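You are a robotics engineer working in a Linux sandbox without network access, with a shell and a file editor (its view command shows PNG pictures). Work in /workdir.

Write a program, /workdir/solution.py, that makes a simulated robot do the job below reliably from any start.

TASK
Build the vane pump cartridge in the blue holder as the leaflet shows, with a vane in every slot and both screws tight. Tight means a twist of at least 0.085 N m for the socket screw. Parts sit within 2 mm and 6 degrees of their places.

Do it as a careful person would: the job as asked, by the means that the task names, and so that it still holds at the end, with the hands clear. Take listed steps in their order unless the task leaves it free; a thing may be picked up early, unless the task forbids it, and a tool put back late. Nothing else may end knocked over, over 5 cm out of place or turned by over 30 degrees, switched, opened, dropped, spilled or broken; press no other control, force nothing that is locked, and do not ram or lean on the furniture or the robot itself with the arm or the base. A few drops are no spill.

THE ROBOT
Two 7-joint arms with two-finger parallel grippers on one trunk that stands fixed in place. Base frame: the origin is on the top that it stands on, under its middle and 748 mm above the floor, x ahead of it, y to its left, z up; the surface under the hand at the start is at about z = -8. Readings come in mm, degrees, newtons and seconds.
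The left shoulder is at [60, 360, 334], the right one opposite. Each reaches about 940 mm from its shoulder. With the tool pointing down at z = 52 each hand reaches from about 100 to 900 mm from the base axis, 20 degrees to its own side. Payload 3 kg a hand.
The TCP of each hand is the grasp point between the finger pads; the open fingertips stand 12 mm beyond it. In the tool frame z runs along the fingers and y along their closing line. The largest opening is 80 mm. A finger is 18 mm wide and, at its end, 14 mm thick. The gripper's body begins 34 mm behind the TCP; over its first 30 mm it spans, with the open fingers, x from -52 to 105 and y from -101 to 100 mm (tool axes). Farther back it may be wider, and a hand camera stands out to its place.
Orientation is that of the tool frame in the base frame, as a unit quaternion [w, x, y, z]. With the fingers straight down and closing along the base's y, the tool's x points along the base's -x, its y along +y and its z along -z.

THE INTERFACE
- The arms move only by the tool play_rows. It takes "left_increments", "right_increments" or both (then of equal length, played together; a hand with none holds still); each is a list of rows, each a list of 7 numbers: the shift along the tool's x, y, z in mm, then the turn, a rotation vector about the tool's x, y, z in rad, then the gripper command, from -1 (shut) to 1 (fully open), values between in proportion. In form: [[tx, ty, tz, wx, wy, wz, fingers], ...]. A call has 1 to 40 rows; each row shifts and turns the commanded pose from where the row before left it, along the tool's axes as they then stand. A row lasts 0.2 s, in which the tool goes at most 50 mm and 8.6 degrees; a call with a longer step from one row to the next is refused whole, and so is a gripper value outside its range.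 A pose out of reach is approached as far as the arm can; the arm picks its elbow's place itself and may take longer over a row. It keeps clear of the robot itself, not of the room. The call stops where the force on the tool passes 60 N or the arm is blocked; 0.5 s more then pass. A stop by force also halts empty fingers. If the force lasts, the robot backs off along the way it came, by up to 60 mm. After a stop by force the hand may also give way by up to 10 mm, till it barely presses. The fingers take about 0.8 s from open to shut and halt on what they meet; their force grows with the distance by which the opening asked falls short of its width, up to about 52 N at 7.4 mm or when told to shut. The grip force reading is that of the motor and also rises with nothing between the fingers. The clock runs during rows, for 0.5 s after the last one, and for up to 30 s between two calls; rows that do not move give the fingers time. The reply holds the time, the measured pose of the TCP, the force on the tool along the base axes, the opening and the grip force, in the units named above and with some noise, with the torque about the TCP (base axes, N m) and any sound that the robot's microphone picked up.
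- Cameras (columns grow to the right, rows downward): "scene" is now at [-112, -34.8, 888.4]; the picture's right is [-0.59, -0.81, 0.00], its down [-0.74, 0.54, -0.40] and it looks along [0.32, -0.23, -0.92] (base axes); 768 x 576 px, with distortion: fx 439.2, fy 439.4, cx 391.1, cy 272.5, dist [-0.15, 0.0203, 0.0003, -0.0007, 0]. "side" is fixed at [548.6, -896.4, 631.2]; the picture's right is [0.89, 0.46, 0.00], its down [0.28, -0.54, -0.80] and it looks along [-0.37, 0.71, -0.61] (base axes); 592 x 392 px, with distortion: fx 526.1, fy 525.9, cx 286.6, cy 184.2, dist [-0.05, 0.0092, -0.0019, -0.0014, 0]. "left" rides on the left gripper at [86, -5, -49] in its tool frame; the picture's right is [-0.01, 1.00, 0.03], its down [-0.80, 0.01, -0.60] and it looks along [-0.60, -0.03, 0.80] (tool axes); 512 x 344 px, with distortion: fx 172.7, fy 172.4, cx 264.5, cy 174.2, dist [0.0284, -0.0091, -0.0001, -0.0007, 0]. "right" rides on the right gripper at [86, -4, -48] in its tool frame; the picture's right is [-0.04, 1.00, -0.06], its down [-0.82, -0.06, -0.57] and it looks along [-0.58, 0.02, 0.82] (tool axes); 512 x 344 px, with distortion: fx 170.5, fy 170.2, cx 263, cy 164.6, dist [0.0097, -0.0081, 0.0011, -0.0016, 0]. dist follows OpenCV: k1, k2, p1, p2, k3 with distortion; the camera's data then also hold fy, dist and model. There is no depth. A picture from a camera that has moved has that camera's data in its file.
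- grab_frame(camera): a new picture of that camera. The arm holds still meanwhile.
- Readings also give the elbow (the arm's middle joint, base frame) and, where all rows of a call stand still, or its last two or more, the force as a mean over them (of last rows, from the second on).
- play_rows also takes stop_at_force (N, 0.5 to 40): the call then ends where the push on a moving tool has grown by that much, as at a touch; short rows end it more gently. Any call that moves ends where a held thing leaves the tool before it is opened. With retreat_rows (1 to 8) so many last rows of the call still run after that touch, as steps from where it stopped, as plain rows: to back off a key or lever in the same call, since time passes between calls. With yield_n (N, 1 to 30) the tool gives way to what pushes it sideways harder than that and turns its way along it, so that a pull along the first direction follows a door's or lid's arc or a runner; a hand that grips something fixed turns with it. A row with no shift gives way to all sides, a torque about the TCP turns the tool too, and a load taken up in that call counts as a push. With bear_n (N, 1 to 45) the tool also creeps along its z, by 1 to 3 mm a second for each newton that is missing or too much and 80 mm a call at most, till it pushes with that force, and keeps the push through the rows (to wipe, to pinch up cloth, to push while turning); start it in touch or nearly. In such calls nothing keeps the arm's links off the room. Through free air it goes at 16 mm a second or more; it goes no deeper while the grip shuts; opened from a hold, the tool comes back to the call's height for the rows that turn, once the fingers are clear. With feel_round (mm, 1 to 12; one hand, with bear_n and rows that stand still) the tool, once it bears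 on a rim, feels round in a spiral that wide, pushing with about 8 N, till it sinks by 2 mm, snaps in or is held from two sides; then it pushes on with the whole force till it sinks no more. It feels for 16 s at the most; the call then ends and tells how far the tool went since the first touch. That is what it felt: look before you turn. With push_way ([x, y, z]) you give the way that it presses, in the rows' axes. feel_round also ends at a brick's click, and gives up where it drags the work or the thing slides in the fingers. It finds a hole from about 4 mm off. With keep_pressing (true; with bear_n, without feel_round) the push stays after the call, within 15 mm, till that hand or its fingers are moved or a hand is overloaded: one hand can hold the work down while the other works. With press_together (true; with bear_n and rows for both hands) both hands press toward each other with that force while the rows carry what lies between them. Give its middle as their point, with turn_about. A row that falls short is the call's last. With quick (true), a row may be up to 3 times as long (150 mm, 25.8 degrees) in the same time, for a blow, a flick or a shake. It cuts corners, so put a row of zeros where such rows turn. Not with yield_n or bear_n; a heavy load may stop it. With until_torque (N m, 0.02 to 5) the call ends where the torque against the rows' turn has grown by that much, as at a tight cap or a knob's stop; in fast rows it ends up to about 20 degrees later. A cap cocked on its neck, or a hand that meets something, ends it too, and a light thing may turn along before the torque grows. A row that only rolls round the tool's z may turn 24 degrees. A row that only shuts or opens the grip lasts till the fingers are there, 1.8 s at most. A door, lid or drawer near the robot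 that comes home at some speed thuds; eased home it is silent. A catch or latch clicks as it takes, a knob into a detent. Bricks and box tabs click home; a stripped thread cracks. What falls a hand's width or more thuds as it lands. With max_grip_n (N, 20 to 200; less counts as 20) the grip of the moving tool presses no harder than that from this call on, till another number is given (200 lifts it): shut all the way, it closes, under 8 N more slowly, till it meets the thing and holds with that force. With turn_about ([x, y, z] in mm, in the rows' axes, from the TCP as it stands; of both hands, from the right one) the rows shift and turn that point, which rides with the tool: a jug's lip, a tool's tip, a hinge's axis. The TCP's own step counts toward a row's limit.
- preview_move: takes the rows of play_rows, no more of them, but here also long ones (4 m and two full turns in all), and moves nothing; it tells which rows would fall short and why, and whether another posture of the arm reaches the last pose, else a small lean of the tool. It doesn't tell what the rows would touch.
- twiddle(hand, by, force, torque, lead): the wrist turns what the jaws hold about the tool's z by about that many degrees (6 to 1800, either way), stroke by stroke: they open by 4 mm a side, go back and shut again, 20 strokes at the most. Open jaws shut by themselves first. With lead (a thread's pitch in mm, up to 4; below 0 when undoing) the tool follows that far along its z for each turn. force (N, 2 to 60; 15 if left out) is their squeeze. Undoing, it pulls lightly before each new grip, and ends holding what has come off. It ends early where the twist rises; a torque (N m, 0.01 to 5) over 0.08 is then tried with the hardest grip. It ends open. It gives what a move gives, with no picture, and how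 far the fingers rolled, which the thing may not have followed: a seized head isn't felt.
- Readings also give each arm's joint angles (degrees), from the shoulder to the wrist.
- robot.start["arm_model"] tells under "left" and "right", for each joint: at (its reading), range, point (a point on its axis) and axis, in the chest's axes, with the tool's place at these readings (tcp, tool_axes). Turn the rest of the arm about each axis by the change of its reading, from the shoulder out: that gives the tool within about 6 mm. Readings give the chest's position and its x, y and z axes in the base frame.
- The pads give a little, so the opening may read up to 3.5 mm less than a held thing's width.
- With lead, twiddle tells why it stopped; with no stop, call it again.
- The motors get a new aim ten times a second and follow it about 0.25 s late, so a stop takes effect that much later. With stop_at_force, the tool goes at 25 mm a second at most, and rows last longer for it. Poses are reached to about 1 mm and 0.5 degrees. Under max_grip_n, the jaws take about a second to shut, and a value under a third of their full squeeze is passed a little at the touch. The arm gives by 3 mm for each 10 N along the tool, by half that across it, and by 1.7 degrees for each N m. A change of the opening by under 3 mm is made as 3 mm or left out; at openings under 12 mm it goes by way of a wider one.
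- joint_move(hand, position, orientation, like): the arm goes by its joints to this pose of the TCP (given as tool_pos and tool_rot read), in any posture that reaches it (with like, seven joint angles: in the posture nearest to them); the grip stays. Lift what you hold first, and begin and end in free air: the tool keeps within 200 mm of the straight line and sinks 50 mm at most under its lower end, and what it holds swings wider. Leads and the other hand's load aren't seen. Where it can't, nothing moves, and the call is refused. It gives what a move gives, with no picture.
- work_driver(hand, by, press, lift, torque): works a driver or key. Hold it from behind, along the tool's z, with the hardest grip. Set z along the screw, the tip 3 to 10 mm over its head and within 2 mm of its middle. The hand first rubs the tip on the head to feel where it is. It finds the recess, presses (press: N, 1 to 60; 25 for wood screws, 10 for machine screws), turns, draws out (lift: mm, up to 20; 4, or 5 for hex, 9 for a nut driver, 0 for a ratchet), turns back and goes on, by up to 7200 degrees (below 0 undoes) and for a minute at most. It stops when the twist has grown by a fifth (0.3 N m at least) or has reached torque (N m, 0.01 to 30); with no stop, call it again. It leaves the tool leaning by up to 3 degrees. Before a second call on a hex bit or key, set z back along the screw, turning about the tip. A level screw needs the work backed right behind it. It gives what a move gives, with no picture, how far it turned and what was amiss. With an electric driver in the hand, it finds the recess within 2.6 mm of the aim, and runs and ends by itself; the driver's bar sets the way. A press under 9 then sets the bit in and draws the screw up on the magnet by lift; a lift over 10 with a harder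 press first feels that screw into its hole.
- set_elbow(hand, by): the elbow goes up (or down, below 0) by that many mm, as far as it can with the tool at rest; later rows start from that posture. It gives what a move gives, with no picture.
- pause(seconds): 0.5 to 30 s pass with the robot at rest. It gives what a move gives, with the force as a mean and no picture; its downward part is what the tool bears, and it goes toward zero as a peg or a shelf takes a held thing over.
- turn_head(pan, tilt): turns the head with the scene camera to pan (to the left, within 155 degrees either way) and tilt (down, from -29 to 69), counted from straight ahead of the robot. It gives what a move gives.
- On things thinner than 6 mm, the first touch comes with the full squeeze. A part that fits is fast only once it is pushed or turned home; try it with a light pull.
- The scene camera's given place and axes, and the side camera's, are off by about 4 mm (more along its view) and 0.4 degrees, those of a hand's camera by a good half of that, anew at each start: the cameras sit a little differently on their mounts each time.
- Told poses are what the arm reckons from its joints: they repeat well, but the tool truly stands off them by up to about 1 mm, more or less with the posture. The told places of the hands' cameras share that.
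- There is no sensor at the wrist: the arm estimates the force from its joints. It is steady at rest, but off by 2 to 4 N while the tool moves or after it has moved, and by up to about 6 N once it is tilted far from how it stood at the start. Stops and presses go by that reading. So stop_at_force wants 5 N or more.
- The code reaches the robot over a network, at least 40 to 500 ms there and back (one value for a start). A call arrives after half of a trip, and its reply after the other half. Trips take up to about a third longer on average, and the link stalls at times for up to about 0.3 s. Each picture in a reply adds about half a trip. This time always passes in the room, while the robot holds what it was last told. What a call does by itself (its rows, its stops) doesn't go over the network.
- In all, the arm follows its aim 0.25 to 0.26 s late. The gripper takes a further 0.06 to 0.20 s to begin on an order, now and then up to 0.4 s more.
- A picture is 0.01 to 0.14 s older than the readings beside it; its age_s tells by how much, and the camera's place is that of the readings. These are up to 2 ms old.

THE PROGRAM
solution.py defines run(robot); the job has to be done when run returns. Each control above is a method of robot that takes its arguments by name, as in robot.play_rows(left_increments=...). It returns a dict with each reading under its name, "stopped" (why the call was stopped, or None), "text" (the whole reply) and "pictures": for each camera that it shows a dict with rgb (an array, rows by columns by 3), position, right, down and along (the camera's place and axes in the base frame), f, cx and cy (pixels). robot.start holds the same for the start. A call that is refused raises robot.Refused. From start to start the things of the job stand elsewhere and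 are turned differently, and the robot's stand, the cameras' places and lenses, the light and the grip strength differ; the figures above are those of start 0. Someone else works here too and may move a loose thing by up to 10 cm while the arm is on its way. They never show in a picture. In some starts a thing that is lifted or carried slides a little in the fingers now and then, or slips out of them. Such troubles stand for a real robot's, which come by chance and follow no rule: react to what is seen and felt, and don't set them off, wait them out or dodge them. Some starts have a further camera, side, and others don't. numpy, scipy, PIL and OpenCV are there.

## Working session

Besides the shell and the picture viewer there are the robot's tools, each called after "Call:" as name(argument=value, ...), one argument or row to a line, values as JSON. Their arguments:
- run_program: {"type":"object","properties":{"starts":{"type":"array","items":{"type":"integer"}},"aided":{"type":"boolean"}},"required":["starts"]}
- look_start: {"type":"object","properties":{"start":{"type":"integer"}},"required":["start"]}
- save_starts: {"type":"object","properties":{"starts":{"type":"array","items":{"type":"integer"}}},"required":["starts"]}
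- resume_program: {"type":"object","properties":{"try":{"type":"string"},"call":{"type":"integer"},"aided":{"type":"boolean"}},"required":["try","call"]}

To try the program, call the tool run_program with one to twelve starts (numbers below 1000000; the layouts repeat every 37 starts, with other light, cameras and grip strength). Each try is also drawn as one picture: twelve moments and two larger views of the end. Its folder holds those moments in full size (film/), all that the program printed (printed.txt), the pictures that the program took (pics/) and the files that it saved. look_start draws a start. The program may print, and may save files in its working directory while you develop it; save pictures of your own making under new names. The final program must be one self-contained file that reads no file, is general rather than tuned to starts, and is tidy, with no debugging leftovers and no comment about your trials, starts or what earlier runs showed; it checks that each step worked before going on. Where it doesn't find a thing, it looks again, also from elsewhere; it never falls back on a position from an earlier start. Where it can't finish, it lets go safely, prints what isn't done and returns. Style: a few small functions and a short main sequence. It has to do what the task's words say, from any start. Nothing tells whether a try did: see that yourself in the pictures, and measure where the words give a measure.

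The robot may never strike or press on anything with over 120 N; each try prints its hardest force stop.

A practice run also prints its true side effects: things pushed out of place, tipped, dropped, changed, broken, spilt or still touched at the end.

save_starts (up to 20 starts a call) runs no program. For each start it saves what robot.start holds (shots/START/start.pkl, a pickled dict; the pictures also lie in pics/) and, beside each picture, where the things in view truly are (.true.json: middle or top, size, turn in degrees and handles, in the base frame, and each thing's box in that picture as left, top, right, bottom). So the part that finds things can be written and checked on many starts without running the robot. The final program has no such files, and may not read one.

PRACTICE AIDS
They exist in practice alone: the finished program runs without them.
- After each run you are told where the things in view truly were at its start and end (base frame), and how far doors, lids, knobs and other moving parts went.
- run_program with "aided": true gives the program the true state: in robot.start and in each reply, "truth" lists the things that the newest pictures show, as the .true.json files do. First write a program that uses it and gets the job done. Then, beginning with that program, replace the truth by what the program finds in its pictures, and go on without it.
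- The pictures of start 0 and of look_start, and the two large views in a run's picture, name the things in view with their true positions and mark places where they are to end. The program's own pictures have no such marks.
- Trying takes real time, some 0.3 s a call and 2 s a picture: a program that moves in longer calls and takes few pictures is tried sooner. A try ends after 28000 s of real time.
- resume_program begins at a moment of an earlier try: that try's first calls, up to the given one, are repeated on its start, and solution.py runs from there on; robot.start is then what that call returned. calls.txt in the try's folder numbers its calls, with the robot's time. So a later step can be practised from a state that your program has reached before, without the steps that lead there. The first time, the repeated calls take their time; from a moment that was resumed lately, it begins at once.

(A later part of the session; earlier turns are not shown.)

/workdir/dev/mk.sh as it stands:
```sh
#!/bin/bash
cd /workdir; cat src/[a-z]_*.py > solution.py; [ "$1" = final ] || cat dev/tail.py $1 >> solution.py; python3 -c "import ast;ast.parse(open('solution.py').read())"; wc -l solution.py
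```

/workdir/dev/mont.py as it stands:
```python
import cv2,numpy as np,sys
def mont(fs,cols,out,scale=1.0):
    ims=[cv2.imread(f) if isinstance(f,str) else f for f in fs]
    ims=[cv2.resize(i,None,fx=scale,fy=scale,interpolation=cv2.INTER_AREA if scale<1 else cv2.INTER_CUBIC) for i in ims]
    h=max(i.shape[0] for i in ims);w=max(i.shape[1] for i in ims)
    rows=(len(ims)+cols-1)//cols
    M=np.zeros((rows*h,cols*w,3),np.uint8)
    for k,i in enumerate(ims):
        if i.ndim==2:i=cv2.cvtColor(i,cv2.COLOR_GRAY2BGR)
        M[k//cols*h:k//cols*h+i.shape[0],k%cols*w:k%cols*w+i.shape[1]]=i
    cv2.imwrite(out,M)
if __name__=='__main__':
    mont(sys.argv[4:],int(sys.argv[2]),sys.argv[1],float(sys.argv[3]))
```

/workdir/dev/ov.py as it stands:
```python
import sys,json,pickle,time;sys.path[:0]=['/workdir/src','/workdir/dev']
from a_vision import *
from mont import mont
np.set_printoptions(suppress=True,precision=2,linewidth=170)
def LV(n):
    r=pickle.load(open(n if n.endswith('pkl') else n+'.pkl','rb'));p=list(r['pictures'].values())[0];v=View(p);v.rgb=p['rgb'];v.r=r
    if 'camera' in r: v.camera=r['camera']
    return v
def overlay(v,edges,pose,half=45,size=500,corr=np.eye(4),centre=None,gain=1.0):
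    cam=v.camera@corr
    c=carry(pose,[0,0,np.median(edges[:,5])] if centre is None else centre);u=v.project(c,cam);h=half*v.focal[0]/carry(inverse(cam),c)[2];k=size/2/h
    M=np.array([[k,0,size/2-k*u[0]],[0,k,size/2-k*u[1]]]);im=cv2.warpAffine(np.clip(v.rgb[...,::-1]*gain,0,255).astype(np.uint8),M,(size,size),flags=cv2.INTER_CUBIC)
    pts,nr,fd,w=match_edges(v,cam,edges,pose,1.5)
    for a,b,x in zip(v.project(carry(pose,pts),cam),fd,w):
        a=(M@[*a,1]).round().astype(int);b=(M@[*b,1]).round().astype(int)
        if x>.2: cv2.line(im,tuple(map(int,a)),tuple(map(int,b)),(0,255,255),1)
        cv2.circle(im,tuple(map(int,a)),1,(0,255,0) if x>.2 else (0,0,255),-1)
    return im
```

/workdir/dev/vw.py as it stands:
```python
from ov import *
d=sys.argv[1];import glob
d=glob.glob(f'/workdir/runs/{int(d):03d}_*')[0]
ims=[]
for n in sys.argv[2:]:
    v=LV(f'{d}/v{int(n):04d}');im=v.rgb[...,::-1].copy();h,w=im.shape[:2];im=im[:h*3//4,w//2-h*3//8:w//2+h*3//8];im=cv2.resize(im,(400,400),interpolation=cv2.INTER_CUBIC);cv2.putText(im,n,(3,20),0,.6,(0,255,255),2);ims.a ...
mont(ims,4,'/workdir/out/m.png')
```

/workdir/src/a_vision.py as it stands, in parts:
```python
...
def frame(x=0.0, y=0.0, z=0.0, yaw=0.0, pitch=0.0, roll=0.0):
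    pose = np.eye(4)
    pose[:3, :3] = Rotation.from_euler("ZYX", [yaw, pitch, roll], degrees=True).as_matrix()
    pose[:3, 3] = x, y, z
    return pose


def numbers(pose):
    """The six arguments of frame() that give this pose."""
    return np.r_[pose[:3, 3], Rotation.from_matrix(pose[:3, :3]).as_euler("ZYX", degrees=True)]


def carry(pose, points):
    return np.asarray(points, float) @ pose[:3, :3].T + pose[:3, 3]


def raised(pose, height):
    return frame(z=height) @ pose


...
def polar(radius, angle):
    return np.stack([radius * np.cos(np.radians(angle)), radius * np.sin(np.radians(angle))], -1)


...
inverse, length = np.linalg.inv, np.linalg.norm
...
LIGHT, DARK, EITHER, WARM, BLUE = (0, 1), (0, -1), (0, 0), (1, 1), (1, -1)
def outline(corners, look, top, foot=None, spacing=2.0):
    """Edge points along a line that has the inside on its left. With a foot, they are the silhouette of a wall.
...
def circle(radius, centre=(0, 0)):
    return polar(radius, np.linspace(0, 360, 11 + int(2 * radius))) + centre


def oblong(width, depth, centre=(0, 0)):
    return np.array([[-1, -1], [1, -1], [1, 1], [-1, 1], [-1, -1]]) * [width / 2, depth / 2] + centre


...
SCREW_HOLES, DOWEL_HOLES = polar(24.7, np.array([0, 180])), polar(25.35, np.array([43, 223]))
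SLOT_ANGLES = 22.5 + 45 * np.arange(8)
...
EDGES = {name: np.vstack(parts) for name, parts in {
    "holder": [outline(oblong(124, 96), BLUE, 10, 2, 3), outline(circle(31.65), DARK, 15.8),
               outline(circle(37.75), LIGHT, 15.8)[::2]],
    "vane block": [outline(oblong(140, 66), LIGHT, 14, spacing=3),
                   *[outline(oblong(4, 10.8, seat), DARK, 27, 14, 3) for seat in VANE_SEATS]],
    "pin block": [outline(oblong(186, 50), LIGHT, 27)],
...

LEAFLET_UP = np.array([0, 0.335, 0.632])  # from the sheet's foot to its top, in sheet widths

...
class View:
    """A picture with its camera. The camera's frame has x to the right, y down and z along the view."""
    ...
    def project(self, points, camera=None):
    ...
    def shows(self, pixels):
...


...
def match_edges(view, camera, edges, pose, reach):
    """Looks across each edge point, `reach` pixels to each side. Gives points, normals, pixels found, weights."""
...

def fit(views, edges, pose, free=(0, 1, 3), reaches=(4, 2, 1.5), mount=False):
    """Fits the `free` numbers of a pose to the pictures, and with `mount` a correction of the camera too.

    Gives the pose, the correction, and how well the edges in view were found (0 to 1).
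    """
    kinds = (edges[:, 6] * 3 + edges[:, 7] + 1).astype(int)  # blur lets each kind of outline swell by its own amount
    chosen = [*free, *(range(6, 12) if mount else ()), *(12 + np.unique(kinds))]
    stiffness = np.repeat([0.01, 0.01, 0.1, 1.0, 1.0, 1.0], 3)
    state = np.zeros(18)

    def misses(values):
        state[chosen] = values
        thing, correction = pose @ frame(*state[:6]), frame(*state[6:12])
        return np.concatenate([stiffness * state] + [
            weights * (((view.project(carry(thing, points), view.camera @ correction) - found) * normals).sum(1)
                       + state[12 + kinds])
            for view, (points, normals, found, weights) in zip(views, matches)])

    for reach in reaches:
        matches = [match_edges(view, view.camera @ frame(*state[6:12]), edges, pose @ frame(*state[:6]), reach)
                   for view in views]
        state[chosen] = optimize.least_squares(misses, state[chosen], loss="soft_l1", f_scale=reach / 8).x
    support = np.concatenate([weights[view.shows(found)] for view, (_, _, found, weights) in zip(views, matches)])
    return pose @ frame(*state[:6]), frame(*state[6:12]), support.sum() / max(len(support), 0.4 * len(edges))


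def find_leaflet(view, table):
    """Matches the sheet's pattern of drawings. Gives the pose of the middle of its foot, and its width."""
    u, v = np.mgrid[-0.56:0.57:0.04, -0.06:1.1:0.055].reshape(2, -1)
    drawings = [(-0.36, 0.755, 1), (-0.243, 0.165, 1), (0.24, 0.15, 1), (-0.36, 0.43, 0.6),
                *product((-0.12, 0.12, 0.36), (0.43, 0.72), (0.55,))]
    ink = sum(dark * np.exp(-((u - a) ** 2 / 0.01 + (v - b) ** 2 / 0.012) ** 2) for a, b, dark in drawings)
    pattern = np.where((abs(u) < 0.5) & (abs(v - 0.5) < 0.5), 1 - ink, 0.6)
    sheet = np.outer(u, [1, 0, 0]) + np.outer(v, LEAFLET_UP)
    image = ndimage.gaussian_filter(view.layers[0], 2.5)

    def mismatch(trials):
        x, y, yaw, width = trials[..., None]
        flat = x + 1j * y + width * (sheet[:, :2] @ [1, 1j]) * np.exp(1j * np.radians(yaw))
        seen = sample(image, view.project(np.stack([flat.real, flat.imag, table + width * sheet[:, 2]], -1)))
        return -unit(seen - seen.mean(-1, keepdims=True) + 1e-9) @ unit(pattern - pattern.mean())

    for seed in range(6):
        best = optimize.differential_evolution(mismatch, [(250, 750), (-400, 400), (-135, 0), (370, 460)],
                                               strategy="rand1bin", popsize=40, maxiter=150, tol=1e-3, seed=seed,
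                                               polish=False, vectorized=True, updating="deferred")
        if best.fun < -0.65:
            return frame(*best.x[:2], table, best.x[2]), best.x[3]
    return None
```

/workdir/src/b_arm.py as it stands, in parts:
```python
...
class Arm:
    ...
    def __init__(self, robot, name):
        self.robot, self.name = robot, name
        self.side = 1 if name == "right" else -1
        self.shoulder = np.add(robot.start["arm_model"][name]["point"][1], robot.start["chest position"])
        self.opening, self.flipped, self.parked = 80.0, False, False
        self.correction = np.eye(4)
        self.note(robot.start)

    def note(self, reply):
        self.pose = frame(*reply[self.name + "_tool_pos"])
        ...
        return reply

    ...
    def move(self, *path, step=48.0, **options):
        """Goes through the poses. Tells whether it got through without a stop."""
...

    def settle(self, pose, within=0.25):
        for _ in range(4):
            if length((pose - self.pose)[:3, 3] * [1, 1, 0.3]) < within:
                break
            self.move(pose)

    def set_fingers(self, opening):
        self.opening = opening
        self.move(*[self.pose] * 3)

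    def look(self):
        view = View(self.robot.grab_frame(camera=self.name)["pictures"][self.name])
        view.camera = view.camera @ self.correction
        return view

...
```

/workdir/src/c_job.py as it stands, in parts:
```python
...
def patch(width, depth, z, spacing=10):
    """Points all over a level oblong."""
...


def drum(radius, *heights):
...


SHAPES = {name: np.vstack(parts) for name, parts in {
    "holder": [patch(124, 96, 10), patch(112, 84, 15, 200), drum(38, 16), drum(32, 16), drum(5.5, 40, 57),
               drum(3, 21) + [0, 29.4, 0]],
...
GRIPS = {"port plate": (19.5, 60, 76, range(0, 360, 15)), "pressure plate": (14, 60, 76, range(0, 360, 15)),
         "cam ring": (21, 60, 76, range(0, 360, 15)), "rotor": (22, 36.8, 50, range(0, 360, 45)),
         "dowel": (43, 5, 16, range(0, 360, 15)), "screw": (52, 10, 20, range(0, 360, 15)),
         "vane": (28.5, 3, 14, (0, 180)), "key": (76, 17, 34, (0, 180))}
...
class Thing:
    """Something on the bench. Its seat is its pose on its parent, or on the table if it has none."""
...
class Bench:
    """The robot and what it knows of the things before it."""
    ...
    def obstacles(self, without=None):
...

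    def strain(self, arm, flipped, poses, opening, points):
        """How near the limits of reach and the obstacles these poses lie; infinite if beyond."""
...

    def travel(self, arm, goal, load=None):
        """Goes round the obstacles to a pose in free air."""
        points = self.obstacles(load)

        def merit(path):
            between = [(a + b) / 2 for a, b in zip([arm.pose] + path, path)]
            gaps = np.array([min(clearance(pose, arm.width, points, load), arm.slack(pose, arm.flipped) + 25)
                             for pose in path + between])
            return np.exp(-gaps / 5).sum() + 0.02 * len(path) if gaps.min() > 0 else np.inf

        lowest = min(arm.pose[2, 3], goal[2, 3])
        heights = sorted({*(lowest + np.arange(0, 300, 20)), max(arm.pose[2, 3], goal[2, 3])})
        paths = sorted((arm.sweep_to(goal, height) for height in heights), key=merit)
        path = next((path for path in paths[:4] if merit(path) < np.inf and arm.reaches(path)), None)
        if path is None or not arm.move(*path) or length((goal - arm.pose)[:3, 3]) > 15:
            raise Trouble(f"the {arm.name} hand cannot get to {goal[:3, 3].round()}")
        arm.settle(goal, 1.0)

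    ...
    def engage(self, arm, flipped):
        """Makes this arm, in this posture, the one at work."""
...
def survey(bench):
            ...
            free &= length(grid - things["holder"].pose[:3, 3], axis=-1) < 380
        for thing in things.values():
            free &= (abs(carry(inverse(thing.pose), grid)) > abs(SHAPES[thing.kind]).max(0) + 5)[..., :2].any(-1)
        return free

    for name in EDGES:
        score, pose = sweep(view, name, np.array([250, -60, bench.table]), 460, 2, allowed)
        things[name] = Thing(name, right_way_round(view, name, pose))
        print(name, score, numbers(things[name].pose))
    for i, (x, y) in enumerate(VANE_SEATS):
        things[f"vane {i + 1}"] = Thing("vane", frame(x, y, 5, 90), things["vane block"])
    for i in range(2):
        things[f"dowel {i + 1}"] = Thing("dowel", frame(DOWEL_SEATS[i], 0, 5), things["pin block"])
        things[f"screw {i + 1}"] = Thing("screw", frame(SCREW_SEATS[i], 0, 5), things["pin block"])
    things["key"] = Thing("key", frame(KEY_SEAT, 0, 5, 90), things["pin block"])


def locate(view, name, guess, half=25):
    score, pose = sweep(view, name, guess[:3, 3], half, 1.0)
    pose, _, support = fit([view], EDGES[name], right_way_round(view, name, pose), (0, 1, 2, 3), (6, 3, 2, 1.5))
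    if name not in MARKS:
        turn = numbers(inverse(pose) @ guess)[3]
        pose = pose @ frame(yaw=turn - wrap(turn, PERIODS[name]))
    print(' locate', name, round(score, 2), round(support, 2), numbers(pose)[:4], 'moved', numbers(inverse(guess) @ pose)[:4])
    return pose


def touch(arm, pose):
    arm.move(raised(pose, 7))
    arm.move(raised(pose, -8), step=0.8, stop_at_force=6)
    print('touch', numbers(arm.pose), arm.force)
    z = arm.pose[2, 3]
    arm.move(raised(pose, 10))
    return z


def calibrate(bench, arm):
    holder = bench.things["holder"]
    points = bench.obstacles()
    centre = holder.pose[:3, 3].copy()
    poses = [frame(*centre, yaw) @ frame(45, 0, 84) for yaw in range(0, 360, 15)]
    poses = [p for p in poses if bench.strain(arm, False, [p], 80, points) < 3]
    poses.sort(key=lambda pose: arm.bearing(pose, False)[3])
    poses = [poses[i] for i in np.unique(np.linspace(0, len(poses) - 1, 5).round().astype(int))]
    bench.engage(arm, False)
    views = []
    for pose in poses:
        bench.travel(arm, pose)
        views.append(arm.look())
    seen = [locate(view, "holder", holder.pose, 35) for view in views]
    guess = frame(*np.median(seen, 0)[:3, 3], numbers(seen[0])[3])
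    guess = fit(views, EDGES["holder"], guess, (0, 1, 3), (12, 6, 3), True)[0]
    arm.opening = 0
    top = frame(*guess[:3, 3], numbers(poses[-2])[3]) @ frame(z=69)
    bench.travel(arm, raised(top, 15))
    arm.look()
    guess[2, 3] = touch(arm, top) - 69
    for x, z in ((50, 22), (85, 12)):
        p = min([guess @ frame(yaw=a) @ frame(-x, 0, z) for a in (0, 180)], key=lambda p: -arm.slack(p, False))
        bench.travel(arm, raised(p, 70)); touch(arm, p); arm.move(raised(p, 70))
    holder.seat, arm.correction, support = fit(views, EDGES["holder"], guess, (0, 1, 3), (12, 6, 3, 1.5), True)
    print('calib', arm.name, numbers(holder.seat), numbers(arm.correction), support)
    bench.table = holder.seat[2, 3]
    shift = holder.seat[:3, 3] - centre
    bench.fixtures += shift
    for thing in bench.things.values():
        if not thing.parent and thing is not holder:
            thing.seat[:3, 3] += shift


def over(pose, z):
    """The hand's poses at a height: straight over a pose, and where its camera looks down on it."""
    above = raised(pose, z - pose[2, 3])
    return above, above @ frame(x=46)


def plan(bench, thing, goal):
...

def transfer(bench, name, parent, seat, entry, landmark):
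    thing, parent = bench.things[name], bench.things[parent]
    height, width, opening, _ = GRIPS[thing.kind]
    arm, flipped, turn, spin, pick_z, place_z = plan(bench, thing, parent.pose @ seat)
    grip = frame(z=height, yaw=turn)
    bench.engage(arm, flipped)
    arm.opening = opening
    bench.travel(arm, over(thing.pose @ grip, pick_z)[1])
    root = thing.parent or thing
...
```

```bash
cd /workdir/dev
cat > pfit.py <<'E'
from ov import *
TOOL=frame(pitch=180)
def raw(n,start):
    v=LV(n);h,p=list(v.r['pictures'].items())[0];v.camera=View(p).camera;v.arm=h
    st=pickle.load(open(f'/workdir/shots/{start}/start.pkl','rb'));P=frame(*st[h+'_tool_pos']);P[:3,:3]=Rotation.from_quat(np.roll(st[h+'_tool_rot'],-1)).as_matrix()@TOOL[:3,:3]
    v.hand=v.camera@inverse(View(st['pictures'][h]).camera)@P;v.width=v.r.get('width',80);return v
def pfit(model,x0,free,reaches=(4,2,1.5,1.5),prior={}):
    d=dict(x0)
    for reach in reaches:
        S=model(d);M=[match_edges(v,c,e,p,reach) for v,c,e,p in S]
        F=[(e[:,4]==m[0][:,2]) for (v,c,e,p),m in zip(S,M)]
        def res(x):
            q={**d,**dict(zip(free,x))}
            return np.concatenate([[prior.get(k,.02)*(q[k]-x0[k]) for k in free]]+[m[3]*((v.project(carry(p,np.c_[e[:,:2],np.where(f,e[:,4],e[:,5])]),c)-m[2])*m[1]).sum(1) for (v,c,e,p),m,f in zip(model(q),M,F)])
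        s=optimize.least_squares(res,[d[k] for k in free],loss='cauchy',f_scale=reach/6,max_nfev=12)
        d.update(zip(free,s.x))
    print(' '.join(f'{k}={d[k]:.2f}' for k in free if k[0]!='_'),'res',np.median(abs(s.fun[s.fun!=0])).round(3))
    return d
def mod(e,sx=1,sy=None,dx=0,dy=0,top=None,foot=None):
    e=e.copy();e[:,0]=e[:,0]*sx+dx;e[:,1]=e[:,1]*(sx if sy is None else sy)+dy
    if top is not None:e[:,5]=top;e[:,4]=top if foot is None else foot
    return e
E
cat > t8.py <<'E'
from pfit import *
import glob
vs=[raw(f,19) for f in sorted(glob.glob('../runs/009_start19/v*.pkl'))]+[raw(f,19) for f in sorted(glob.glob('../runs/010_start19/v*.pkl'))[:12]]
B=outline(oblong(124,96),BLUE,10,2,5);RI=outline(circle(31.65),DARK,15.8)[::2];RO=outline(circle(37.75),LIGHT,15.8)[::2];PD=outline([(4,-7.5),(4,7.5)],DARK,0);PD=np.vstack([outline([(-4,7.5),(-4,-7.5),(4,-7.5),(4,7.5)],DARK,0)])
FACE=frame(0,0,0,-90,0,90)
def model(d):
    out=[]
    E=np.vstack([mod(B,d['w']/124,d['h']/96,top=d['zt'],foot=d['zf']),mod(RI,d['ri']/31.65,top=d['zr']),mod(RO,d['ro']/37.75,top=d['zr2'])])
    for i,v in enumerate(vs):
        c=v.camera@frame(*[d[v.arm[0]+str(k)] for k in range(6)])
        out.append((v,c,E,frame(d[v.arm[0]+'x']+d[f'_x{i}'],d[v.arm[0]+'y']+d[f'_y{i}'],-8+d[f'_z{i}'],d['a'])))
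        P=[mod(PD,d['pw']/8,1,s*(v.width/2+d['p0']+d['pw']/2),d['pz']+7.5) for s in(1,-1)]
        P=np.vstack([p[p[:,2]*s>-.5] for p,s in zip(P,(1,-1))])
        out.append((v,c,P,v.hand@frame(d['px'])@FACE))
    return out
x0=dict(w=124,h=96,zt=11,zf=2,ri=31.65,ro=37.75,zr=17,zr2=17,rx=304.6,ry=24.2,lx=304.6,ly=24.4,a=-87.5,pw=8,p0=0,pz=-11,px=-9)
x0.update(zip(['r%d'%k for k in range(6)],[-0.25,-2,2,-0.23,-0.01,0.19]));x0.update(zip(['l%d'%k for k in range(6)],[-0.83,-1.5,0,0.08,0.16,-0.17]))
J={f'_{a}{i}':0 for a in 'xyz' for i in range(len(vs))};x0.update(J)
d=pfit(model,x0,[k for k in x0 if k[0]!='_' and k not in('p0','w','h')],(5,3,2,1.5))
d=pfit(model,d,[k for k in x0 if k!='p0'],(1.5,),{k:1 for k in J})
print(np.array([d[k] for k in J]).reshape(3,-1))
S=model(d);ims=[]
for i in (0,2,35,1,13,47):
    v,c,e,p=S[i];ims.append(overlay(v,e,p,70 if v.width>5 else 25,500,inverse(v.camera)@c))
mont(ims,3,'../out/m.png')
E
time python3 t8.py
```

```text
zt=10.28 zf=10.82 ri=31.67 ro=37.65 zr=16.05 zr2=16.08 rx=304.55 ry=24.09 lx=304.62 ly=24.42 a=-87.56 pw=8.02 pz=-7.63 px=-11.26 r0=-0.04 r1=-2.46 r2=1.64 r3=-0.08 r4=-0.06 r5=-0.12 l0=-0.94 l1=-2.02 l2=-0.62 l3=0.19 l4=0.18 l5=-0.41 res 0.15
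w=123.85 h=95.75 zt=10.48 zf=11.52 ri=31.58 ro=37.54 zr=16.42 zr2=16.43 rx=304.57 ry=24.09 lx=304.63 ly=24.40 a=-87.60 pw=8.03 pz=-7.64 px=-10.96 r0=-0.03 r1=-2.03 r2=1.74 r3=-0.05 r4=-0.06 r5=0.02 l0=-0.78 l1=-1.54 l2=-0.56 l3=0.20 l4=0.09 l5=-0.26 res 0.124
[[-0.11 -0.01  0.06 -0.11  0.02  0.06 -0.01  0.   -0.24 -0.1   0.14  0.1  -0.15  0.06 -0.04  0.07 -0.02  0.13  0.01  0.13 -0.38 -0.01 -0.08  0.16]
 [ 0.15  0.11 -0.04 -0.09 -0.06 -0.17 -0.19 -0.14  0.11  0.14 -0.02 -0.08 -0.04  0.02  0.11 -0.01 -0.05  0.07 -0.04  0.02 -0.04 -0.01  0.26  0.06]
 [-0.05 -0.18 -0.28  0.14  0.01 -0.08 -0.29  0.01 -0.39  0.03  0.08  0.3   0.19  0.18 -0.05  0.05 -0.1   0.02  0.09  0.31  0.09 -0.13  0.02 -0.14]]
real	0m8.883s
user	0m12.088s
sys	0m0.255s
```

View /workdir/out/m.png

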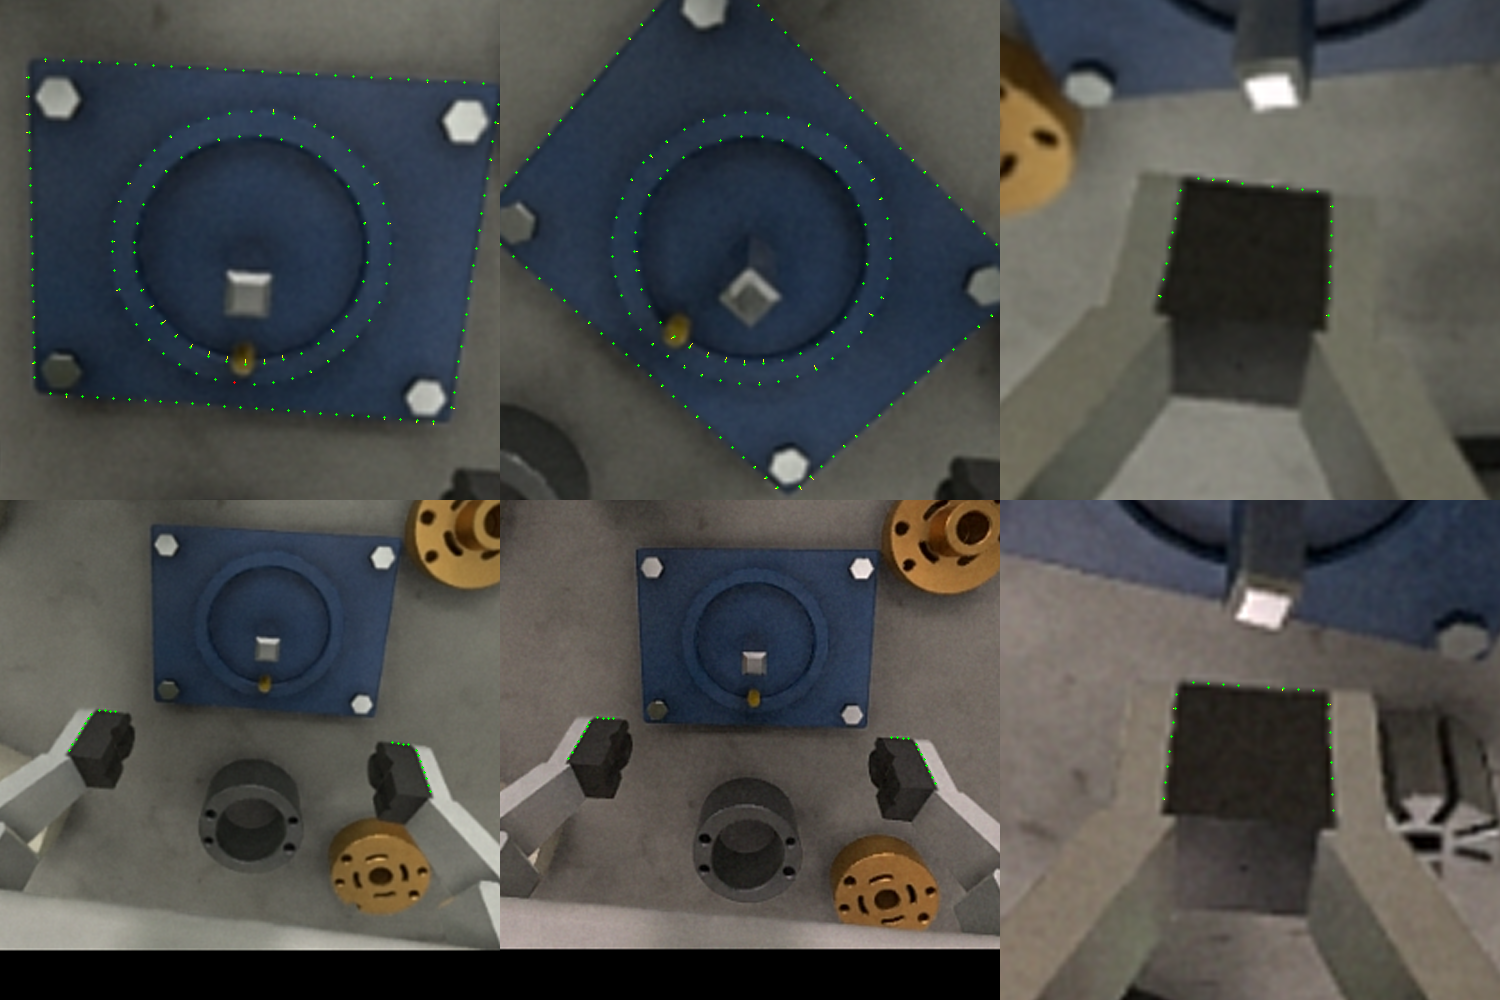

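```bash
cd /workdir/dev && cat > t9.py <<'E'
from pfit import *
C={'right':frame(-0.03,-2.03,1.74,-.05,-.06,.02),'left':frame(-.78,-1.54,-.56,.2,.09,-.26)}
ims=[]
for n,k,inh in ((90,'port plate',0),(98,'port plate',0),(123,'port plate',0),(142,'port plate',0),(177,'port plate',0),(127,'pin block',0),(163,'pin block',0),(197,'rotor',0),(205,'rotor',0),(225,'rotor',0),(228,'cam ring',0),(237,'cam ring',0),(102,'holder',0),(123,'holder',0),(142,'holder',0),(177,'holder',0),(209,'holder',0)):
    v=raw(f'../runs/010_start19/v{n:04d}',19);v.camera=v.camera@C[v.arm]
    P=v.r['things'][k]
    Q,_,su=fit([v],EDGES[k],P,(0,1,2,3),(8,5,3,2,1.5));print(n,v.arm,k,numbers(Q)[:4],round(su,2),numbers(inverse(v.hand)@Q)[:3])
E
python3 t9.py
```

```text
90 right port plate [ 453.32  109.56   -8.37 -114.36] 0.81 [-43.63  -1.54 -47.74]
98 right port plate [ 454.23  110.2    -8.28 -114.25] 0.75 [  1.18  -0.05 -18.19]
123 right port plate [304.81  24.76   2.96 -87.46] 0.76 [-44.53  -0.43 -77.13]
142 right port plate [304.33  24.95   2.88 -87.96] 0.73 [-18.96  -1.13 -99.34]
177 right port plate [304.79  23.94   3.1  -86.08] 0.79 [ -71.88    1.38 -101.74]
127 right pin block [ 412.46 -181.28   -7.27 -109.78] 0.9 [-113.61  -19.43  -83.64]
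163 right pin block [ 412.57 -181.01   -8.05 -109.83] 0.72 [-72.    25.61 -84.58]
197 right rotor [210.23 -46.1   -6.91  23.7 ] 0.8 [-46.7   -2.1  -56.06]
205 right rotor [210.05 -46.13  -7.14  23.5 ] 0.77 [  0.2    0.03 -20.82]
225 right rotor [305.35  23.39  19.86  92.5 ] 0.73 [-47.23  -0.68 -62.6 ]
228 right cam ring [421.24  26.59  -8.07  70.64] 0.75 [-45.79  -3.77 -56.58]
237 right cam ring [420.91  26.5   -7.47  70.6 ] 0.82 [  0.34   0.   -19.46]
102 right holder [304.68  24.35  -8.72 -87.65] 0.64 [-46.4   -0.34 -89.41]
123 right holder [304.68  24.11  -8.17 -87.58] 0.56 [-45.    -0.78 -88.26]
142 right holder [304.84  24.05  -6.96 -87.65] 0.56 [ -19.94   -0.76 -109.18]
177 right holder [304.39  23.92  -8.54 -87.59] 0.48 [ -71.52    1.68 -113.39]
209 right holder [304.57  24.06  -7.35 -87.66] 0.56 [-46.16  -0.67 -89.1 ]
```

```bash
cd /workdir && python3 - <<'E'
s=open('src/a_vision.py').read()
s=s.replace('''[outline(oblong(124, 96), BLUE, 10, 2, 3), outline(circle(31.65), DARK, 15.8),
               outline(circle(37.75), LIGHT, 15.8)[::2]],''','''[outline(oblong(123.9, 95.8), BLUE, 10.8, spacing=3), outline(circle(31.6), DARK, 16.4)[::2],
               outline(circle(37.55), LIGHT, 16.4)[::2]],''')
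s=s.replace('''LEAFLET_UP =''','''PAD_FACE = frame(x=-11, yaw=-90, roll=90)  # the plane of the pads' sides that the hand camera sees


def pad_edges(width):
    """The outer and lower edges of both pads, in PAD_FACE."""
    inner, outer = width / 2, width / 2 + 8
    return np.vstack([outline([(-outer, 7), (-outer, -7.6), (-inner, -7.6)], DARK, 0, spacing=1),
                      outline([(inner, -7.6), (outer, -7.6), (outer, 7)], DARK, 0, spacing=1)])


LEAFLET_UP =''')
a=s.index("def fit(");b=s.index("def find_leaflet")
s=s[:a]+'''def adjust(sights, stiffness, reaches):
    """Finds the values for which sights(values), a list of (view, camera, edges, pose), fits the pictures best.

    Each value is drawn toward zero by its stiffness. Also gives how well the edges in view were found (0 to 1).
    """
    def misses(state):
        values, swell = state[:-6], state[-6:]  # blur lets each kind of outline swell by its own amount
        return np.concatenate([stiffness * values, swell] + [
            weights * (((view.project(carry(pose, points), camera) - found) * normals).sum(1)
                       + swell[(3 * edges[:, 6] + edges[:, 7] + 1).astype(int)])
            for (view, camera, edges, pose), (points, normals, found, weights) in zip(sights(values), matches)])

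    best = np.zeros(len(stiffness) + 6)
    for reach in reaches:
        seen = sights(best[:-6])
        matches = [match_edges(*sight, reach) for sight in seen]
        best = optimize.least_squares(misses, best, loss="soft_l1", f_scale=reach / 8).x
    support = np.concatenate([match[3][sight[0].shows(match[2])] for sight, match in zip(seen, matches)])
    return best[:-6], support.sum() / max(len(support), 0.4 * len(seen[0][2]))


def fit(view, edges, pose, free=(0, 1, 3), reaches=(4, 2, 1.5)):
    """Fits the `free` ones of a pose's six numbers to a picture. Gives the pose and the edges' support."""
    def changed(values):
        return pose @ frame(*values @ np.eye(6)[list(free)])

    best, support = adjust(lambda values: [(view, view.camera, edges, changed(values))], [0.02] * len(free), reaches)
    return changed(best), support


'''+s[b:]
open('src/a_vision.py','w').write(s)

s=open('src/b_arm.py').read()
s=s.replace('''        self.note(robot.start)
''','''        self.note(robot.start)
        self.mount = inverse(self.pose) @ View(robot.start["pictures"][name]).camera
''')
s=s.replace('''        view.camera = view.camera @ self.correction
''','''        view.hand, view.width = view.camera @ inverse(self.mount), self.width
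        view.camera = view.camera @ self.correction
''')
a=s.index("    def settle");b=s.index("    def set_fingers")
s=s[:a]+'''    def settle(self, pose, within, below=0.0):
        """Nudges the hand till the point so far below its TCP stands right. The joints stick, so it takes tries."""
        for _ in range(6):
            miss = carry(pose - self.pose, [0, 0, -below])
            if length(miss[:2]) < within and abs(miss[2]) < max(within, 0.8):
                return
            self.move(frame(*0.8 * miss) @ self.pose)
            within *= 1.15

'''+s[b:]
open('src/b_arm.py','w').write(s)

s=open('src/c_job.py').read()
s=s.replace("arm.settle(goal, 1.0)","arm.settle(goal, 4)")
s=s.replace("patch(124, 96, 10), patch(112, 84, 15, 200), drum(38, 16), drum(32, 16), drum(5.5, 40, 57)","patch(124, 96, 12), patch(112, 84, 16, 200), drum(38, 17), drum(32, 17), drum(5.5, 40, 56)")
s=s.replace("pose, _, support = fit([view], EDGES[name]","pose, support = fit(view, EDGES[name]")
s=s.replace("        print(name, score, numbers(things[name].pose))\n","")
a=s.index("def touch");b=s.index("def over")
s=s[:a]+'''def calibrate(bench, arm):
    """Finds how the hand's camera truly sits, from its pictures of the pads and of the holder."""
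    holder, points = bench.things["holder"], bench.obstacles()
    centre = holder.pose[:3, 3].copy()
    poses = min(([frame(*centre, yaw) @ frame(x, 0, z) for x, z in ((45, 160), (20, 86), (65, 86))]
                 for yaw in range(0, 360, 15)), key=lambda poses: bench.strain(arm, False, poses, 80, points))
    bench.engage(arm, False)
    views = []
    for pose, arm.opening in zip(poses, (0, 40, 80)):
        bench.travel(arm, pose)
        arm.set_fingers(arm.opening)
        views.append(arm.look())
    guess = locate(views[1], "holder", holder.pose, 35)

    def sights(values):
        return [(view, view.camera @ frame(*values[4:]), *sight) for view in views for sight in
                ((EDGES["holder"], guess @ frame(*values[:4])), (pad_edges(view.width), view.hand @ PAD_FACE))]

    values, support = adjust(sights, [0.01] * 7 + [2] * 3, (14, 10, 6, 3, 1.5))
    holder.seat, arm.correction = guess @ frame(*values[:4]), frame(*values[4:])
    print('calib', arm.name, numbers(holder.seat), values[4:], support)
    bench.table = holder.seat[2, 3]
    shift = holder.seat[:3, 3] - centre
    bench.fixtures += shift
    for thing in bench.things.values():
        if not thing.parent and thing is not holder:
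            thing.seat[:3, 3] += shift


'''+s[b:]
a=s.index("def transfer")
s=s[:a]+'''def transfer(bench, name, parent, seat, entry, landmark, end=0, push=10):
    thing, parent = bench.things[name], bench.things[parent]
    height, width, opening, _ = GRIPS[thing.kind]
    arm, flipped, turn, spin, pick_z, place_z = plan(bench, thing, raised(parent.pose @ seat, end))
    grip = frame(z=height, yaw=turn)
    bench.engage(arm, flipped)
    arm.opening = opening
    bench.travel(arm, over(thing.pose @ grip, pick_z)[1])
    root = thing.parent or thing
    root.seat = locate(arm.look(), root.kind, root.pose, 40)
    root.seat[2, 3] = bench.table
    grasp = thing.pose @ grip
    arm.move(over(grasp, pick_z)[0], over(grasp, pick_z - 16)[0])
    arm.settle(over(grasp, pick_z - 16)[0], 1.5)
    ok = arm.move(grasp, stop_at_force=10)
    arm.settle(grasp, 0.8)
    arm.set_fingers(0)
    print(' grasp', ok, arm.width, numbers(inverse(grasp) @ arm.pose), arm.force)
    held = frame(*numbers(inverse(arm.pose) @ thing.pose)[:4] * [1, 0, 1, 1])
    arm.move(over(grasp, pick_z + 6)[0], step=12)
    seat = seat @ frame(yaw=spin)
    bench.travel(arm, over(parent.pose @ seat @ grip, place_z)[1], thing)
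    view = arm.look()
    for mark in landmark:
        mark = bench.things[mark]
        pose, support = fit(view, EDGES[mark.kind], mark.pose, reaches=(3, 2, 1.5))
        print(' mark', mark.kind, round(support, 2), numbers(inverse(mark.pose) @ pose)[:4])
        mark.seat = inverse(mark.parent.pose) @ pose if mark.parent else pose
    place = parent.pose @ seat @ inverse(held)
    arm.move(over(place, place_z)[0])
    for z in (*entry, end - (1.5 if not end else 0)):
        ok = arm.move(raised(place, z), stop_at_force=8, step=3)
        if ok and z in entry:
            arm.settle(raised(place, z), 0.3, height)
        print(' down', z, ok, numbers(inverse(place) @ arm.pose), arm.force)
        if not ok:
            break
    if arm.pose[2, 3] - place[2, 3] > end + 2:
        arm.move(*[arm.pose] * 3, bear_n=push, feel_round=3)
        print(' felt', numbers(inverse(place) @ arm.pose), arm.force)
    arm.set_fingers(max(13, width + 8))
    arm.move(*over(place, place_z), step=20)
    thing.parent, thing.seat = parent, seat
    arm.look()
    mark_state(bench, name)


def run(robot):
    bench = Bench(robot)
    if not restore(bench):
        survey(bench)
        calibrate(bench, bench.left)
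        calibrate(bench, bench.right)
    steps = [("port plate", "holder", frame(z=12), (46, 13), ["holder"]),
             *[(f"dowel {i + 1}", "port plate", frame(*DOWEL_HOLES[i], 0), (16,), ["holder", "port plate"], 0, 45) for i in range(2)],
             ("rotor", "holder", frame(z=26), (32,), ["holder"]),
             ("cam ring", "port plate", frame(z=14), (34,), ["holder", "port plate"]),
             *[(f"vane {i + 1}", "rotor", frame(*polar(14.2, a), 0, a), (26,), ["holder", "rotor"], 17) for i, a in enumerate(SLOT_ANGLES)],
             ("pressure plate", "cam ring", frame(z=24), (10,), ["holder", "cam ring"]),
             *[(f"screw {i + 1}", "pressure plate", frame(*SCREW_HOLES[i], -33), (47,), ["holder", "pressure plate"], 7.5) for i in range(2)]]
    for step in steps:
        if bench.things[step[0]].parent is not bench.things[step[1]]:
            transfer(bench, *step)
'''
open('src/c_job.py','w').write(s)
s=open('dev/tail.py').read()
s+='''
STATE = None
def mark_state(b, name):
    r = b.robot
    arms = {a.name: {k: v for k, v in vars(a).items() if k != 'robot'} for a in (b.left, b.right)}
    names = {id(t): k for k, t in b.things.items()}
    pickle.dump(dict(arms=arms, bench={k: v for k, v in vars(b).items() if k not in ('robot', 'left', 'right', 'things')},
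                     things={k: dict(vars(t), parent=names.get(id(t.parent))) for k, t in b.things.items()}), open('s%04d.pkl' % r.n, 'wb'))
    if r.truth and name in b.things:
        c = b.things[name].pose[:3, 3]; key = b.things[name].kind.split()[0]
        t = min([t for t in r.truth if key in t['name']] or [None], key=lambda t: t and length(t['centre'][:2] - c[:2]))
        if t: print(' TRUE', np.array(t['centre'][:2]) - c[:2], round(t['foot_top_z'][0] - c[2], 1), t['tilt'])
def restore(b):
    if not STATE: return False
    d = pickle.loads(STATE)
    vars(b).update(d['bench'])
    for a in (b.left, b.right): vars(a).update(d['arms'][a.name])
    b.things = {k: Thing(t['kind'], t['seat']) for k, t in d['things'].items()}
    for k, t in d['things'].items(): vars(b.things[k]).update(t, parent=b.things.get(t['parent']))
    b.robot.n = STATE_N
    return True
_print = print
_out = open('out.txt', 'w')
def print(*a, **k):
    _print(*a, **{'file': _out, 'flush': True, **k})
'''
open('dev/tail.py','w').write(s)
E
cat > dev/st.sh <<'E'
#!/bin/bash
# st.sh RUN N : embed saved state for resuming
cd /workdir; python3 -c "
import glob
f=glob.glob('runs/%03d_*/s%04d.pkl'%($1,$2))[0]
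open('solution.py','a').write('\nSTATE=%r\nSTATE_N=$2\n'%open(f,'rb').read())"
E
chmod +x dev/st.sh; dev/mk.sh
```

```text
745 solution.py
```

Call:
run_program(
  starts=[19],
  aided=true,
)

```text
start 19: the program ran to its end; ended at 221 s after 139 calls; force stops 0; side effects: none; picture: runs/012_start19/film.png
truly, at the start (base frame, mm): notched port plate middle [453.0, 110.0, -1.0], turned -114.0 degrees; slotted rotor middle [211.0, -45.0, 3.0], turned -156.0 degrees; cam ring middle [421.0, 27.0, 4.0], turned -109.0 degrees; hubbed pressure plate middle [245.0, 118.0, 5.0], turned -92.0 degrees; vane middle [216.0, -122.0, 8.0], turned 160.0 degrees; vane middle [204.0, -156.0, 8.0], turned 160.0 degrees; vane middle [191.0, -190.0, 8.0], turned 160.0 degrees; vane middle [179.0, -224.0, 8.0], turned 160.0 degrees; vane middle [250.0, -135.0, 8.0], turned 160.0 degrees; vane middle [238.0, -168.0, 8.0], turned 160.0 degrees; vane middle [225.0, -202.0, 8.0], turned 160.0 degrees; vane middle [213.0, -236.0, 8.0], turned -17.0 degrees; dowel pin middle [437.0, -113.0, 20.0], turned 45.0 degrees; dowel pin middle [426.0, -145.0, 20.0], turned 121.0 degrees; socket screw middle [414.0, -177.0, 22.0], turned 96.0 degrees; socket screw middle [403.0, -209.0, 22.0], turned -90.0 degrees
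truly, at the end (base frame, mm): notched port plate middle [304.0, 25.0, 11.0], turned -88.0 degrees; slotted rotor middle [304.0, 24.0, 29.0], turned -88.0 degrees; cam ring middle [305.0, 25.0, 30.0], turned -88.0 degrees; hubbed pressure plate middle [245.0, 118.0, 5.0], turned -92.0 degrees; vane middle [216.0, -122.0, 8.0], turned 160.0 degrees; vane middle [204.0, -156.0, 8.0], turned 160.0 degrees; vane middle [192.0, -189.0, 8.0], turned 160.0 degrees; vane middle [179.0, -223.0, 8.0], turned 160.0 degrees; vane middle [250.0, -134.0, 8.0], turned 160.0 degrees; vane middle [238.0, -168.0, 8.0], turned 160.0 degrees; vane middle [225.0, -202.0, 8.0], turned 160.0 degrees; vane middle [320.0, -18.0, 5.0], turned -67.0 degrees; dowel pin middle [432.0, -128.0, 20.0], turned 43.0 degrees; dowel pin middle [419.0, -160.0, 20.0], turned 119.0 degrees; socket screw middle [407.0, -192.0, 22.0], turned 94.0 degrees; socket screw middle [395.0, -223.0, 22.0], turned -92.0 degrees
```

```bash
cd /workdir; cat runs/012*/out.txt | grep -v "mark holder" | sed 's/  */ /g' | cut -c1-200
```

```text
#9#13#17 locate holder 0.55 0.69 [305.41 23.69 -8.6 -87.56] moved [-1.86 -2.47 -3.6 -1.34]
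calib left [305. 24.24 -8.85 -87.64 0. 0. ] [-0.92 -1.56 -0.17 0.28 0.24 -0.32] 0.742986645600208
#25#29#33 locate holder 0.36 0.65 [304.05 24.86 -5.65 -87.65] moved [-0.66 -0.92 3.2 -0.01]
calib right [304.67 24.69 -8.53 -87.91 0. 0. ] [ 0.58 -2.17 2.07 0.09 -0.38 -0.16] 0.7032724123299626
plan port plate 4.02 right (False, 135, 0)
#36 locate port plate 0.79 0.81 [ 453.56 109.81 -8.72 -114.52] moved [-0.44 2.98 -0.19 0.86]
 grasp True 59.1 [ 0.28 0.63 0.13 0.25 0.17 -0.32] [1.8 2.5 3.1]
 down 46 True [-0.11 -0.15 46.4 0.16 -0.05 0.1 ] [ 3.8 1.2 -1.5]
 down 13 True [-0.1 -0. 13. -0.35 -0.11 -0.05] [4.1 2.1 0. ]
 down -1.5 False [-0.16 0.35 -0. 0.16 0. -0. ] [ 0.9 3.2 -1.1]
#51 TRUE [-0.92 0.38] 0.5 0
plan dowel 1.37 right (False, 165, 45)
#54 locate pin block 0.41 0.9 [ 412.28 -180.47 -8.05 69.88] moved [ -1.33 1.23 0.48 179.4 ]
 grasp False 0.0 [-0.3 -0.16 0.03 0.14 -0. 0.26] [2. 1. 1.3]
 mark port plate 0.76 [-0.24 -0.28 0. -0.17]
 down 16 True [-0.02 -0.53 15.9 0.27 0.22 0.4 ] [1.7 1.4 1.9]
 down -1.5 True [ 0.4 0.15 -1.4 -0.25 0.14 -0.21] [ 2.9 -0.3 2.3]
#70 TRUE [ 109.92 -134.99] -6.5 0
plan dowel 1.35 right (False, 0, 225)
#73 locate pin block 0.64 0.69 [ 412.86 -176.72 -8.65 -111.78] moved [ 3.72 0.74 -0.12 178.33]
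 grasp True 0.0 [ 0.14 -0.26 0.03 0.02 -0.09 -0.06] [3.8 0.6 2.4]
 mark port plate 0.85 [0.03 0.1 0. 0.03]
 down 16 True [-0.8 -0.34 17.2 -0.13 -0.04 -0.11] [3.2 1.5 1.6]
 down -1.5 True [ 0.15 0.69 -2.9 0.38 0.17 0.43] [1.9 2.7 2. ]
#92 TRUE [ 146.06 -170.45] -6.5 0
plan rotor 0.87 right (False, 45, 180)
#95 locate rotor 0.61 0.77 [210.17 -45.93 -6.97 23.41] moved [ 1.1 -1.19 1.56 -1.22]
 grasp True 36.5 [-0.45 -0.42 0.03 -0.01 0.16 -0.03] [2. 1.1 2. ]
 down 32 True [-0.03 0.05 32.1 0.15 -0.04 -0.11] [ 4. 0.5 -1.7]
 down -1.5 False [-0.46 -0.08 -0.1 0.16 0.3 0.13] [ 1.9 -0.3 1.3]
#109 TRUE [-0.24 -0.4 ] 0.5 0
plan cam ring 0.91 right (False, 345, 180)
#112 locate cam ring 0.65 0.75 [421.34 26.9 -8.55 70.46] moved [-0.75 -3.12 -0.02 0.87]
 grasp True 59.7 [ 0.54 -0.43 -0.27 0.24 -0. -0. ] [ 1.5 -0.2 4. ]
 mark port plate 0.51 [-0.08 0.27 0. -1. ]
 down 34 True [ 0.07 0.15 33.8 -0. 0.07 -0.09] [3. 0.3 0.7]
 down -1.5 True [-0.44 -0.28 -0.2 -0. 0.07 -0.09] [ 1.9 -0.2 2. ]
#125 TRUE [ 0.6 -0.27] 0.5 0
plan vane 7.51 left (False, 180, 0)
#132 locate vane block 0.73 0.92 [ 215.07 -179.09 -7.48 69.79] moved [ 1.02 -2.18 1.05 -0.44]
 grasp True 2.1 [ 0.39 0.65 -0.07 -0.07 0.09 -0.13] [-1.9 -0.7 0.7]
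Traceback (most recent call last):
 File "solution.py", line 717, in run
 _run(r)
 ~~~~^^^
 File "solution.py", line 676, in run
 transfer(bench, *step)
 ~~~~~~~~^^^^^^^^^^^^^^
 File "solution.py", line 635, in transfer
 bench.travel(arm, over(parent.pose @ seat @ grip, place_z)[1], thing)
 ~~~~~~~~~~~~^^^^^^^^^^^^^^^^^^^^^^^^^^^^^^^^^^^^^^^^^^^^^^^^^^^^^^^^^
 File "solution.py", line 492, in travel
 raise Trouble(f"the {arm.name} hand cannot get to {goal[:3, 3].round()}")
<run_path>.Trouble: the left hand cannot get to [318. -4. 90.]

calls 139 cpu 14
```

```bash
cd /workdir && tail -n 5 runs/012*/log.txt | cut -c1-700; ls runs/012*/film
```

```text
135 214.4 play_rows {'left_increments': 1} [213.9, -235.6, 25.0] [-1.8, -0.3, 0.3] 14.4 [80.4, 39.8, -4.8, 110.6, 6.5, 29.8, 50.8] {} 
136 215.9 play_rows {'left_increments': 3} [213.9, -235.5, 24.9] [-1.9, -0.7, 0.7] 2.1 [80.4, 39.8, -4.8, 110.6, 6.5, 29.8, 50.8] {} 
137 217.2 play_rows {'left_increments': 3} [213.2, -235.9, 60.0] [-0.4, 1.5, -0.2] 2.1 [82.5, 35.5, -6.8, 111.7, 6.8, 33.4, 51.0] {} 
138 None preview_move {'left_increments': 7}     {'every row is in reach': ''} every row is in reach
139 220.6 play_rows {'left_increments': 13} [317.3, -4.1, 112.1] [-1.1, -1.0, 1.2] 0.0 [61.4, 8.0, -6.3, 147.8, 2.1, 24.3, -12.2] {'stopped': 'stopped in row 12 (left hand): the held thing left the tool; the commanded pose is now the measured one', 'heard': 'thud', 'stopped in row 12 (left hand)': 'the held thing left the tool; the commanded pose is now the measured one'} 
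00_0s.png
01_16s.png
02_35s.png
03_46s.png
04_63s.png
05_80s.png
06_98s.png
07_120s.png
08_145s.png
09_161s.png
10_192s.png
11_221s.png
```

```bash
cd /workdir && cat > dev/x1.py <<'E'
def _run(robot):
    b=Bench(robot);restore(b);A=b.left;A.note(robot.start);A.opening=0
    def rep():
        A.look();t=max([t for t in robot.truth if 'vane'==t['name']],key=lambda t:t['centre'][2]);print(A.width,A.pose[:3,3]-t['centre'],t['tilt'],t['foot_top_z'])
    rep()
    for i in range(3):
        A.note(robot.pause(seconds=3));rep()
    P=A.pose
    for i in range(4):
        A.move(raised(P,50),frame(60,100,50)@P,raised(P,50),P);rep()
E
dev/mk.sh dev/x1.py; dev/st.sh 12 125
```

```text
755 solution.py
```

Call:
resume_program(
  try="012_start19",
  call=137,
  aided=true,
)

```text
start 19: the program ran to its end; ended at 217 s after 0 calls; force stops 0; side effects: vp vane7 is still touched; picture: runs/013_start19/film.png
truly, at the start (base frame, mm): notched port plate middle [453.0, 110.0, -1.0], turned -114.0 degrees; slotted rotor middle [211.0, -45.0, 3.0], turned -156.0 degrees; cam ring middle [421.0, 27.0, 4.0], turned -109.0 degrees; hubbed pressure plate middle [245.0, 118.0, 5.0], turned -92.0 degrees; vane middle [216.0, -122.0, 8.0], turned 160.0 degrees; vane middle [204.0, -156.0, 8.0], turned 160.0 degrees; vane middle [191.0, -190.0, 8.0], turned 160.0 degrees; vane middle [179.0, -224.0, 8.0], turned 160.0 degrees; vane middle [250.0, -135.0, 8.0], turned 160.0 degrees; vane middle [238.0, -168.0, 8.0], turned 160.0 degrees; vane middle [225.0, -202.0, 8.0], turned 160.0 degrees; vane middle [213.0, -236.0, 8.0], turned -17.0 degrees; dowel pin middle [437.0, -113.0, 20.0], turned 45.0 degrees; dowel pin middle [426.0, -145.0, 20.0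], turned 121.0 degrees; socket screw middle [414.0, -177.0, 22.0], turned 96.0 degrees; socket screw middle [403.0, -209.0, 22.0], turned -90.0 degrees
truly, at the end (base frame, mm): notched port plate middle [304.0, 25.0, 11.0], turned -88.0 degrees; slotted rotor middle [304.0, 24.0, 29.0], turned -88.0 degrees; cam ring middle [305.0, 25.0, 30.0], turned -88.0 degrees; hubbed pressure plate middle [245.0, 118.0, 5.0], turned -92.0 degrees; vane middle [216.0, -122.0, 8.0], turned 160.0 degrees; vane middle [204.0, -156.0, 8.0], turned 160.0 degrees; vane middle [192.0, -189.0, 8.0], turned 160.0 degrees; vane middle [179.0, -223.0, 8.0], turned 160.0 degrees; vane middle [250.0, -134.0, 8.0], turned 160.0 degrees; vane middle [238.0, -168.0, 8.0], turned 160.0 degrees; vane middle [225.0, -202.0, 8.0], turned 160.0 degrees; vane middle [212.0, -236.0, 44.0], turned -20.0 degrees; dowel pin middle [432.0, -128.0, 20.0], turned 43.0 degrees; dowel pin middle [419.0, -160.0, 20.0], turned 119.0 degrees; socket screw middle [407.0, -192.0, 22.0], turned 94.0 degrees; socket screw middle [395.0, -223.0, 22.0], turned -92.0 degrees
```

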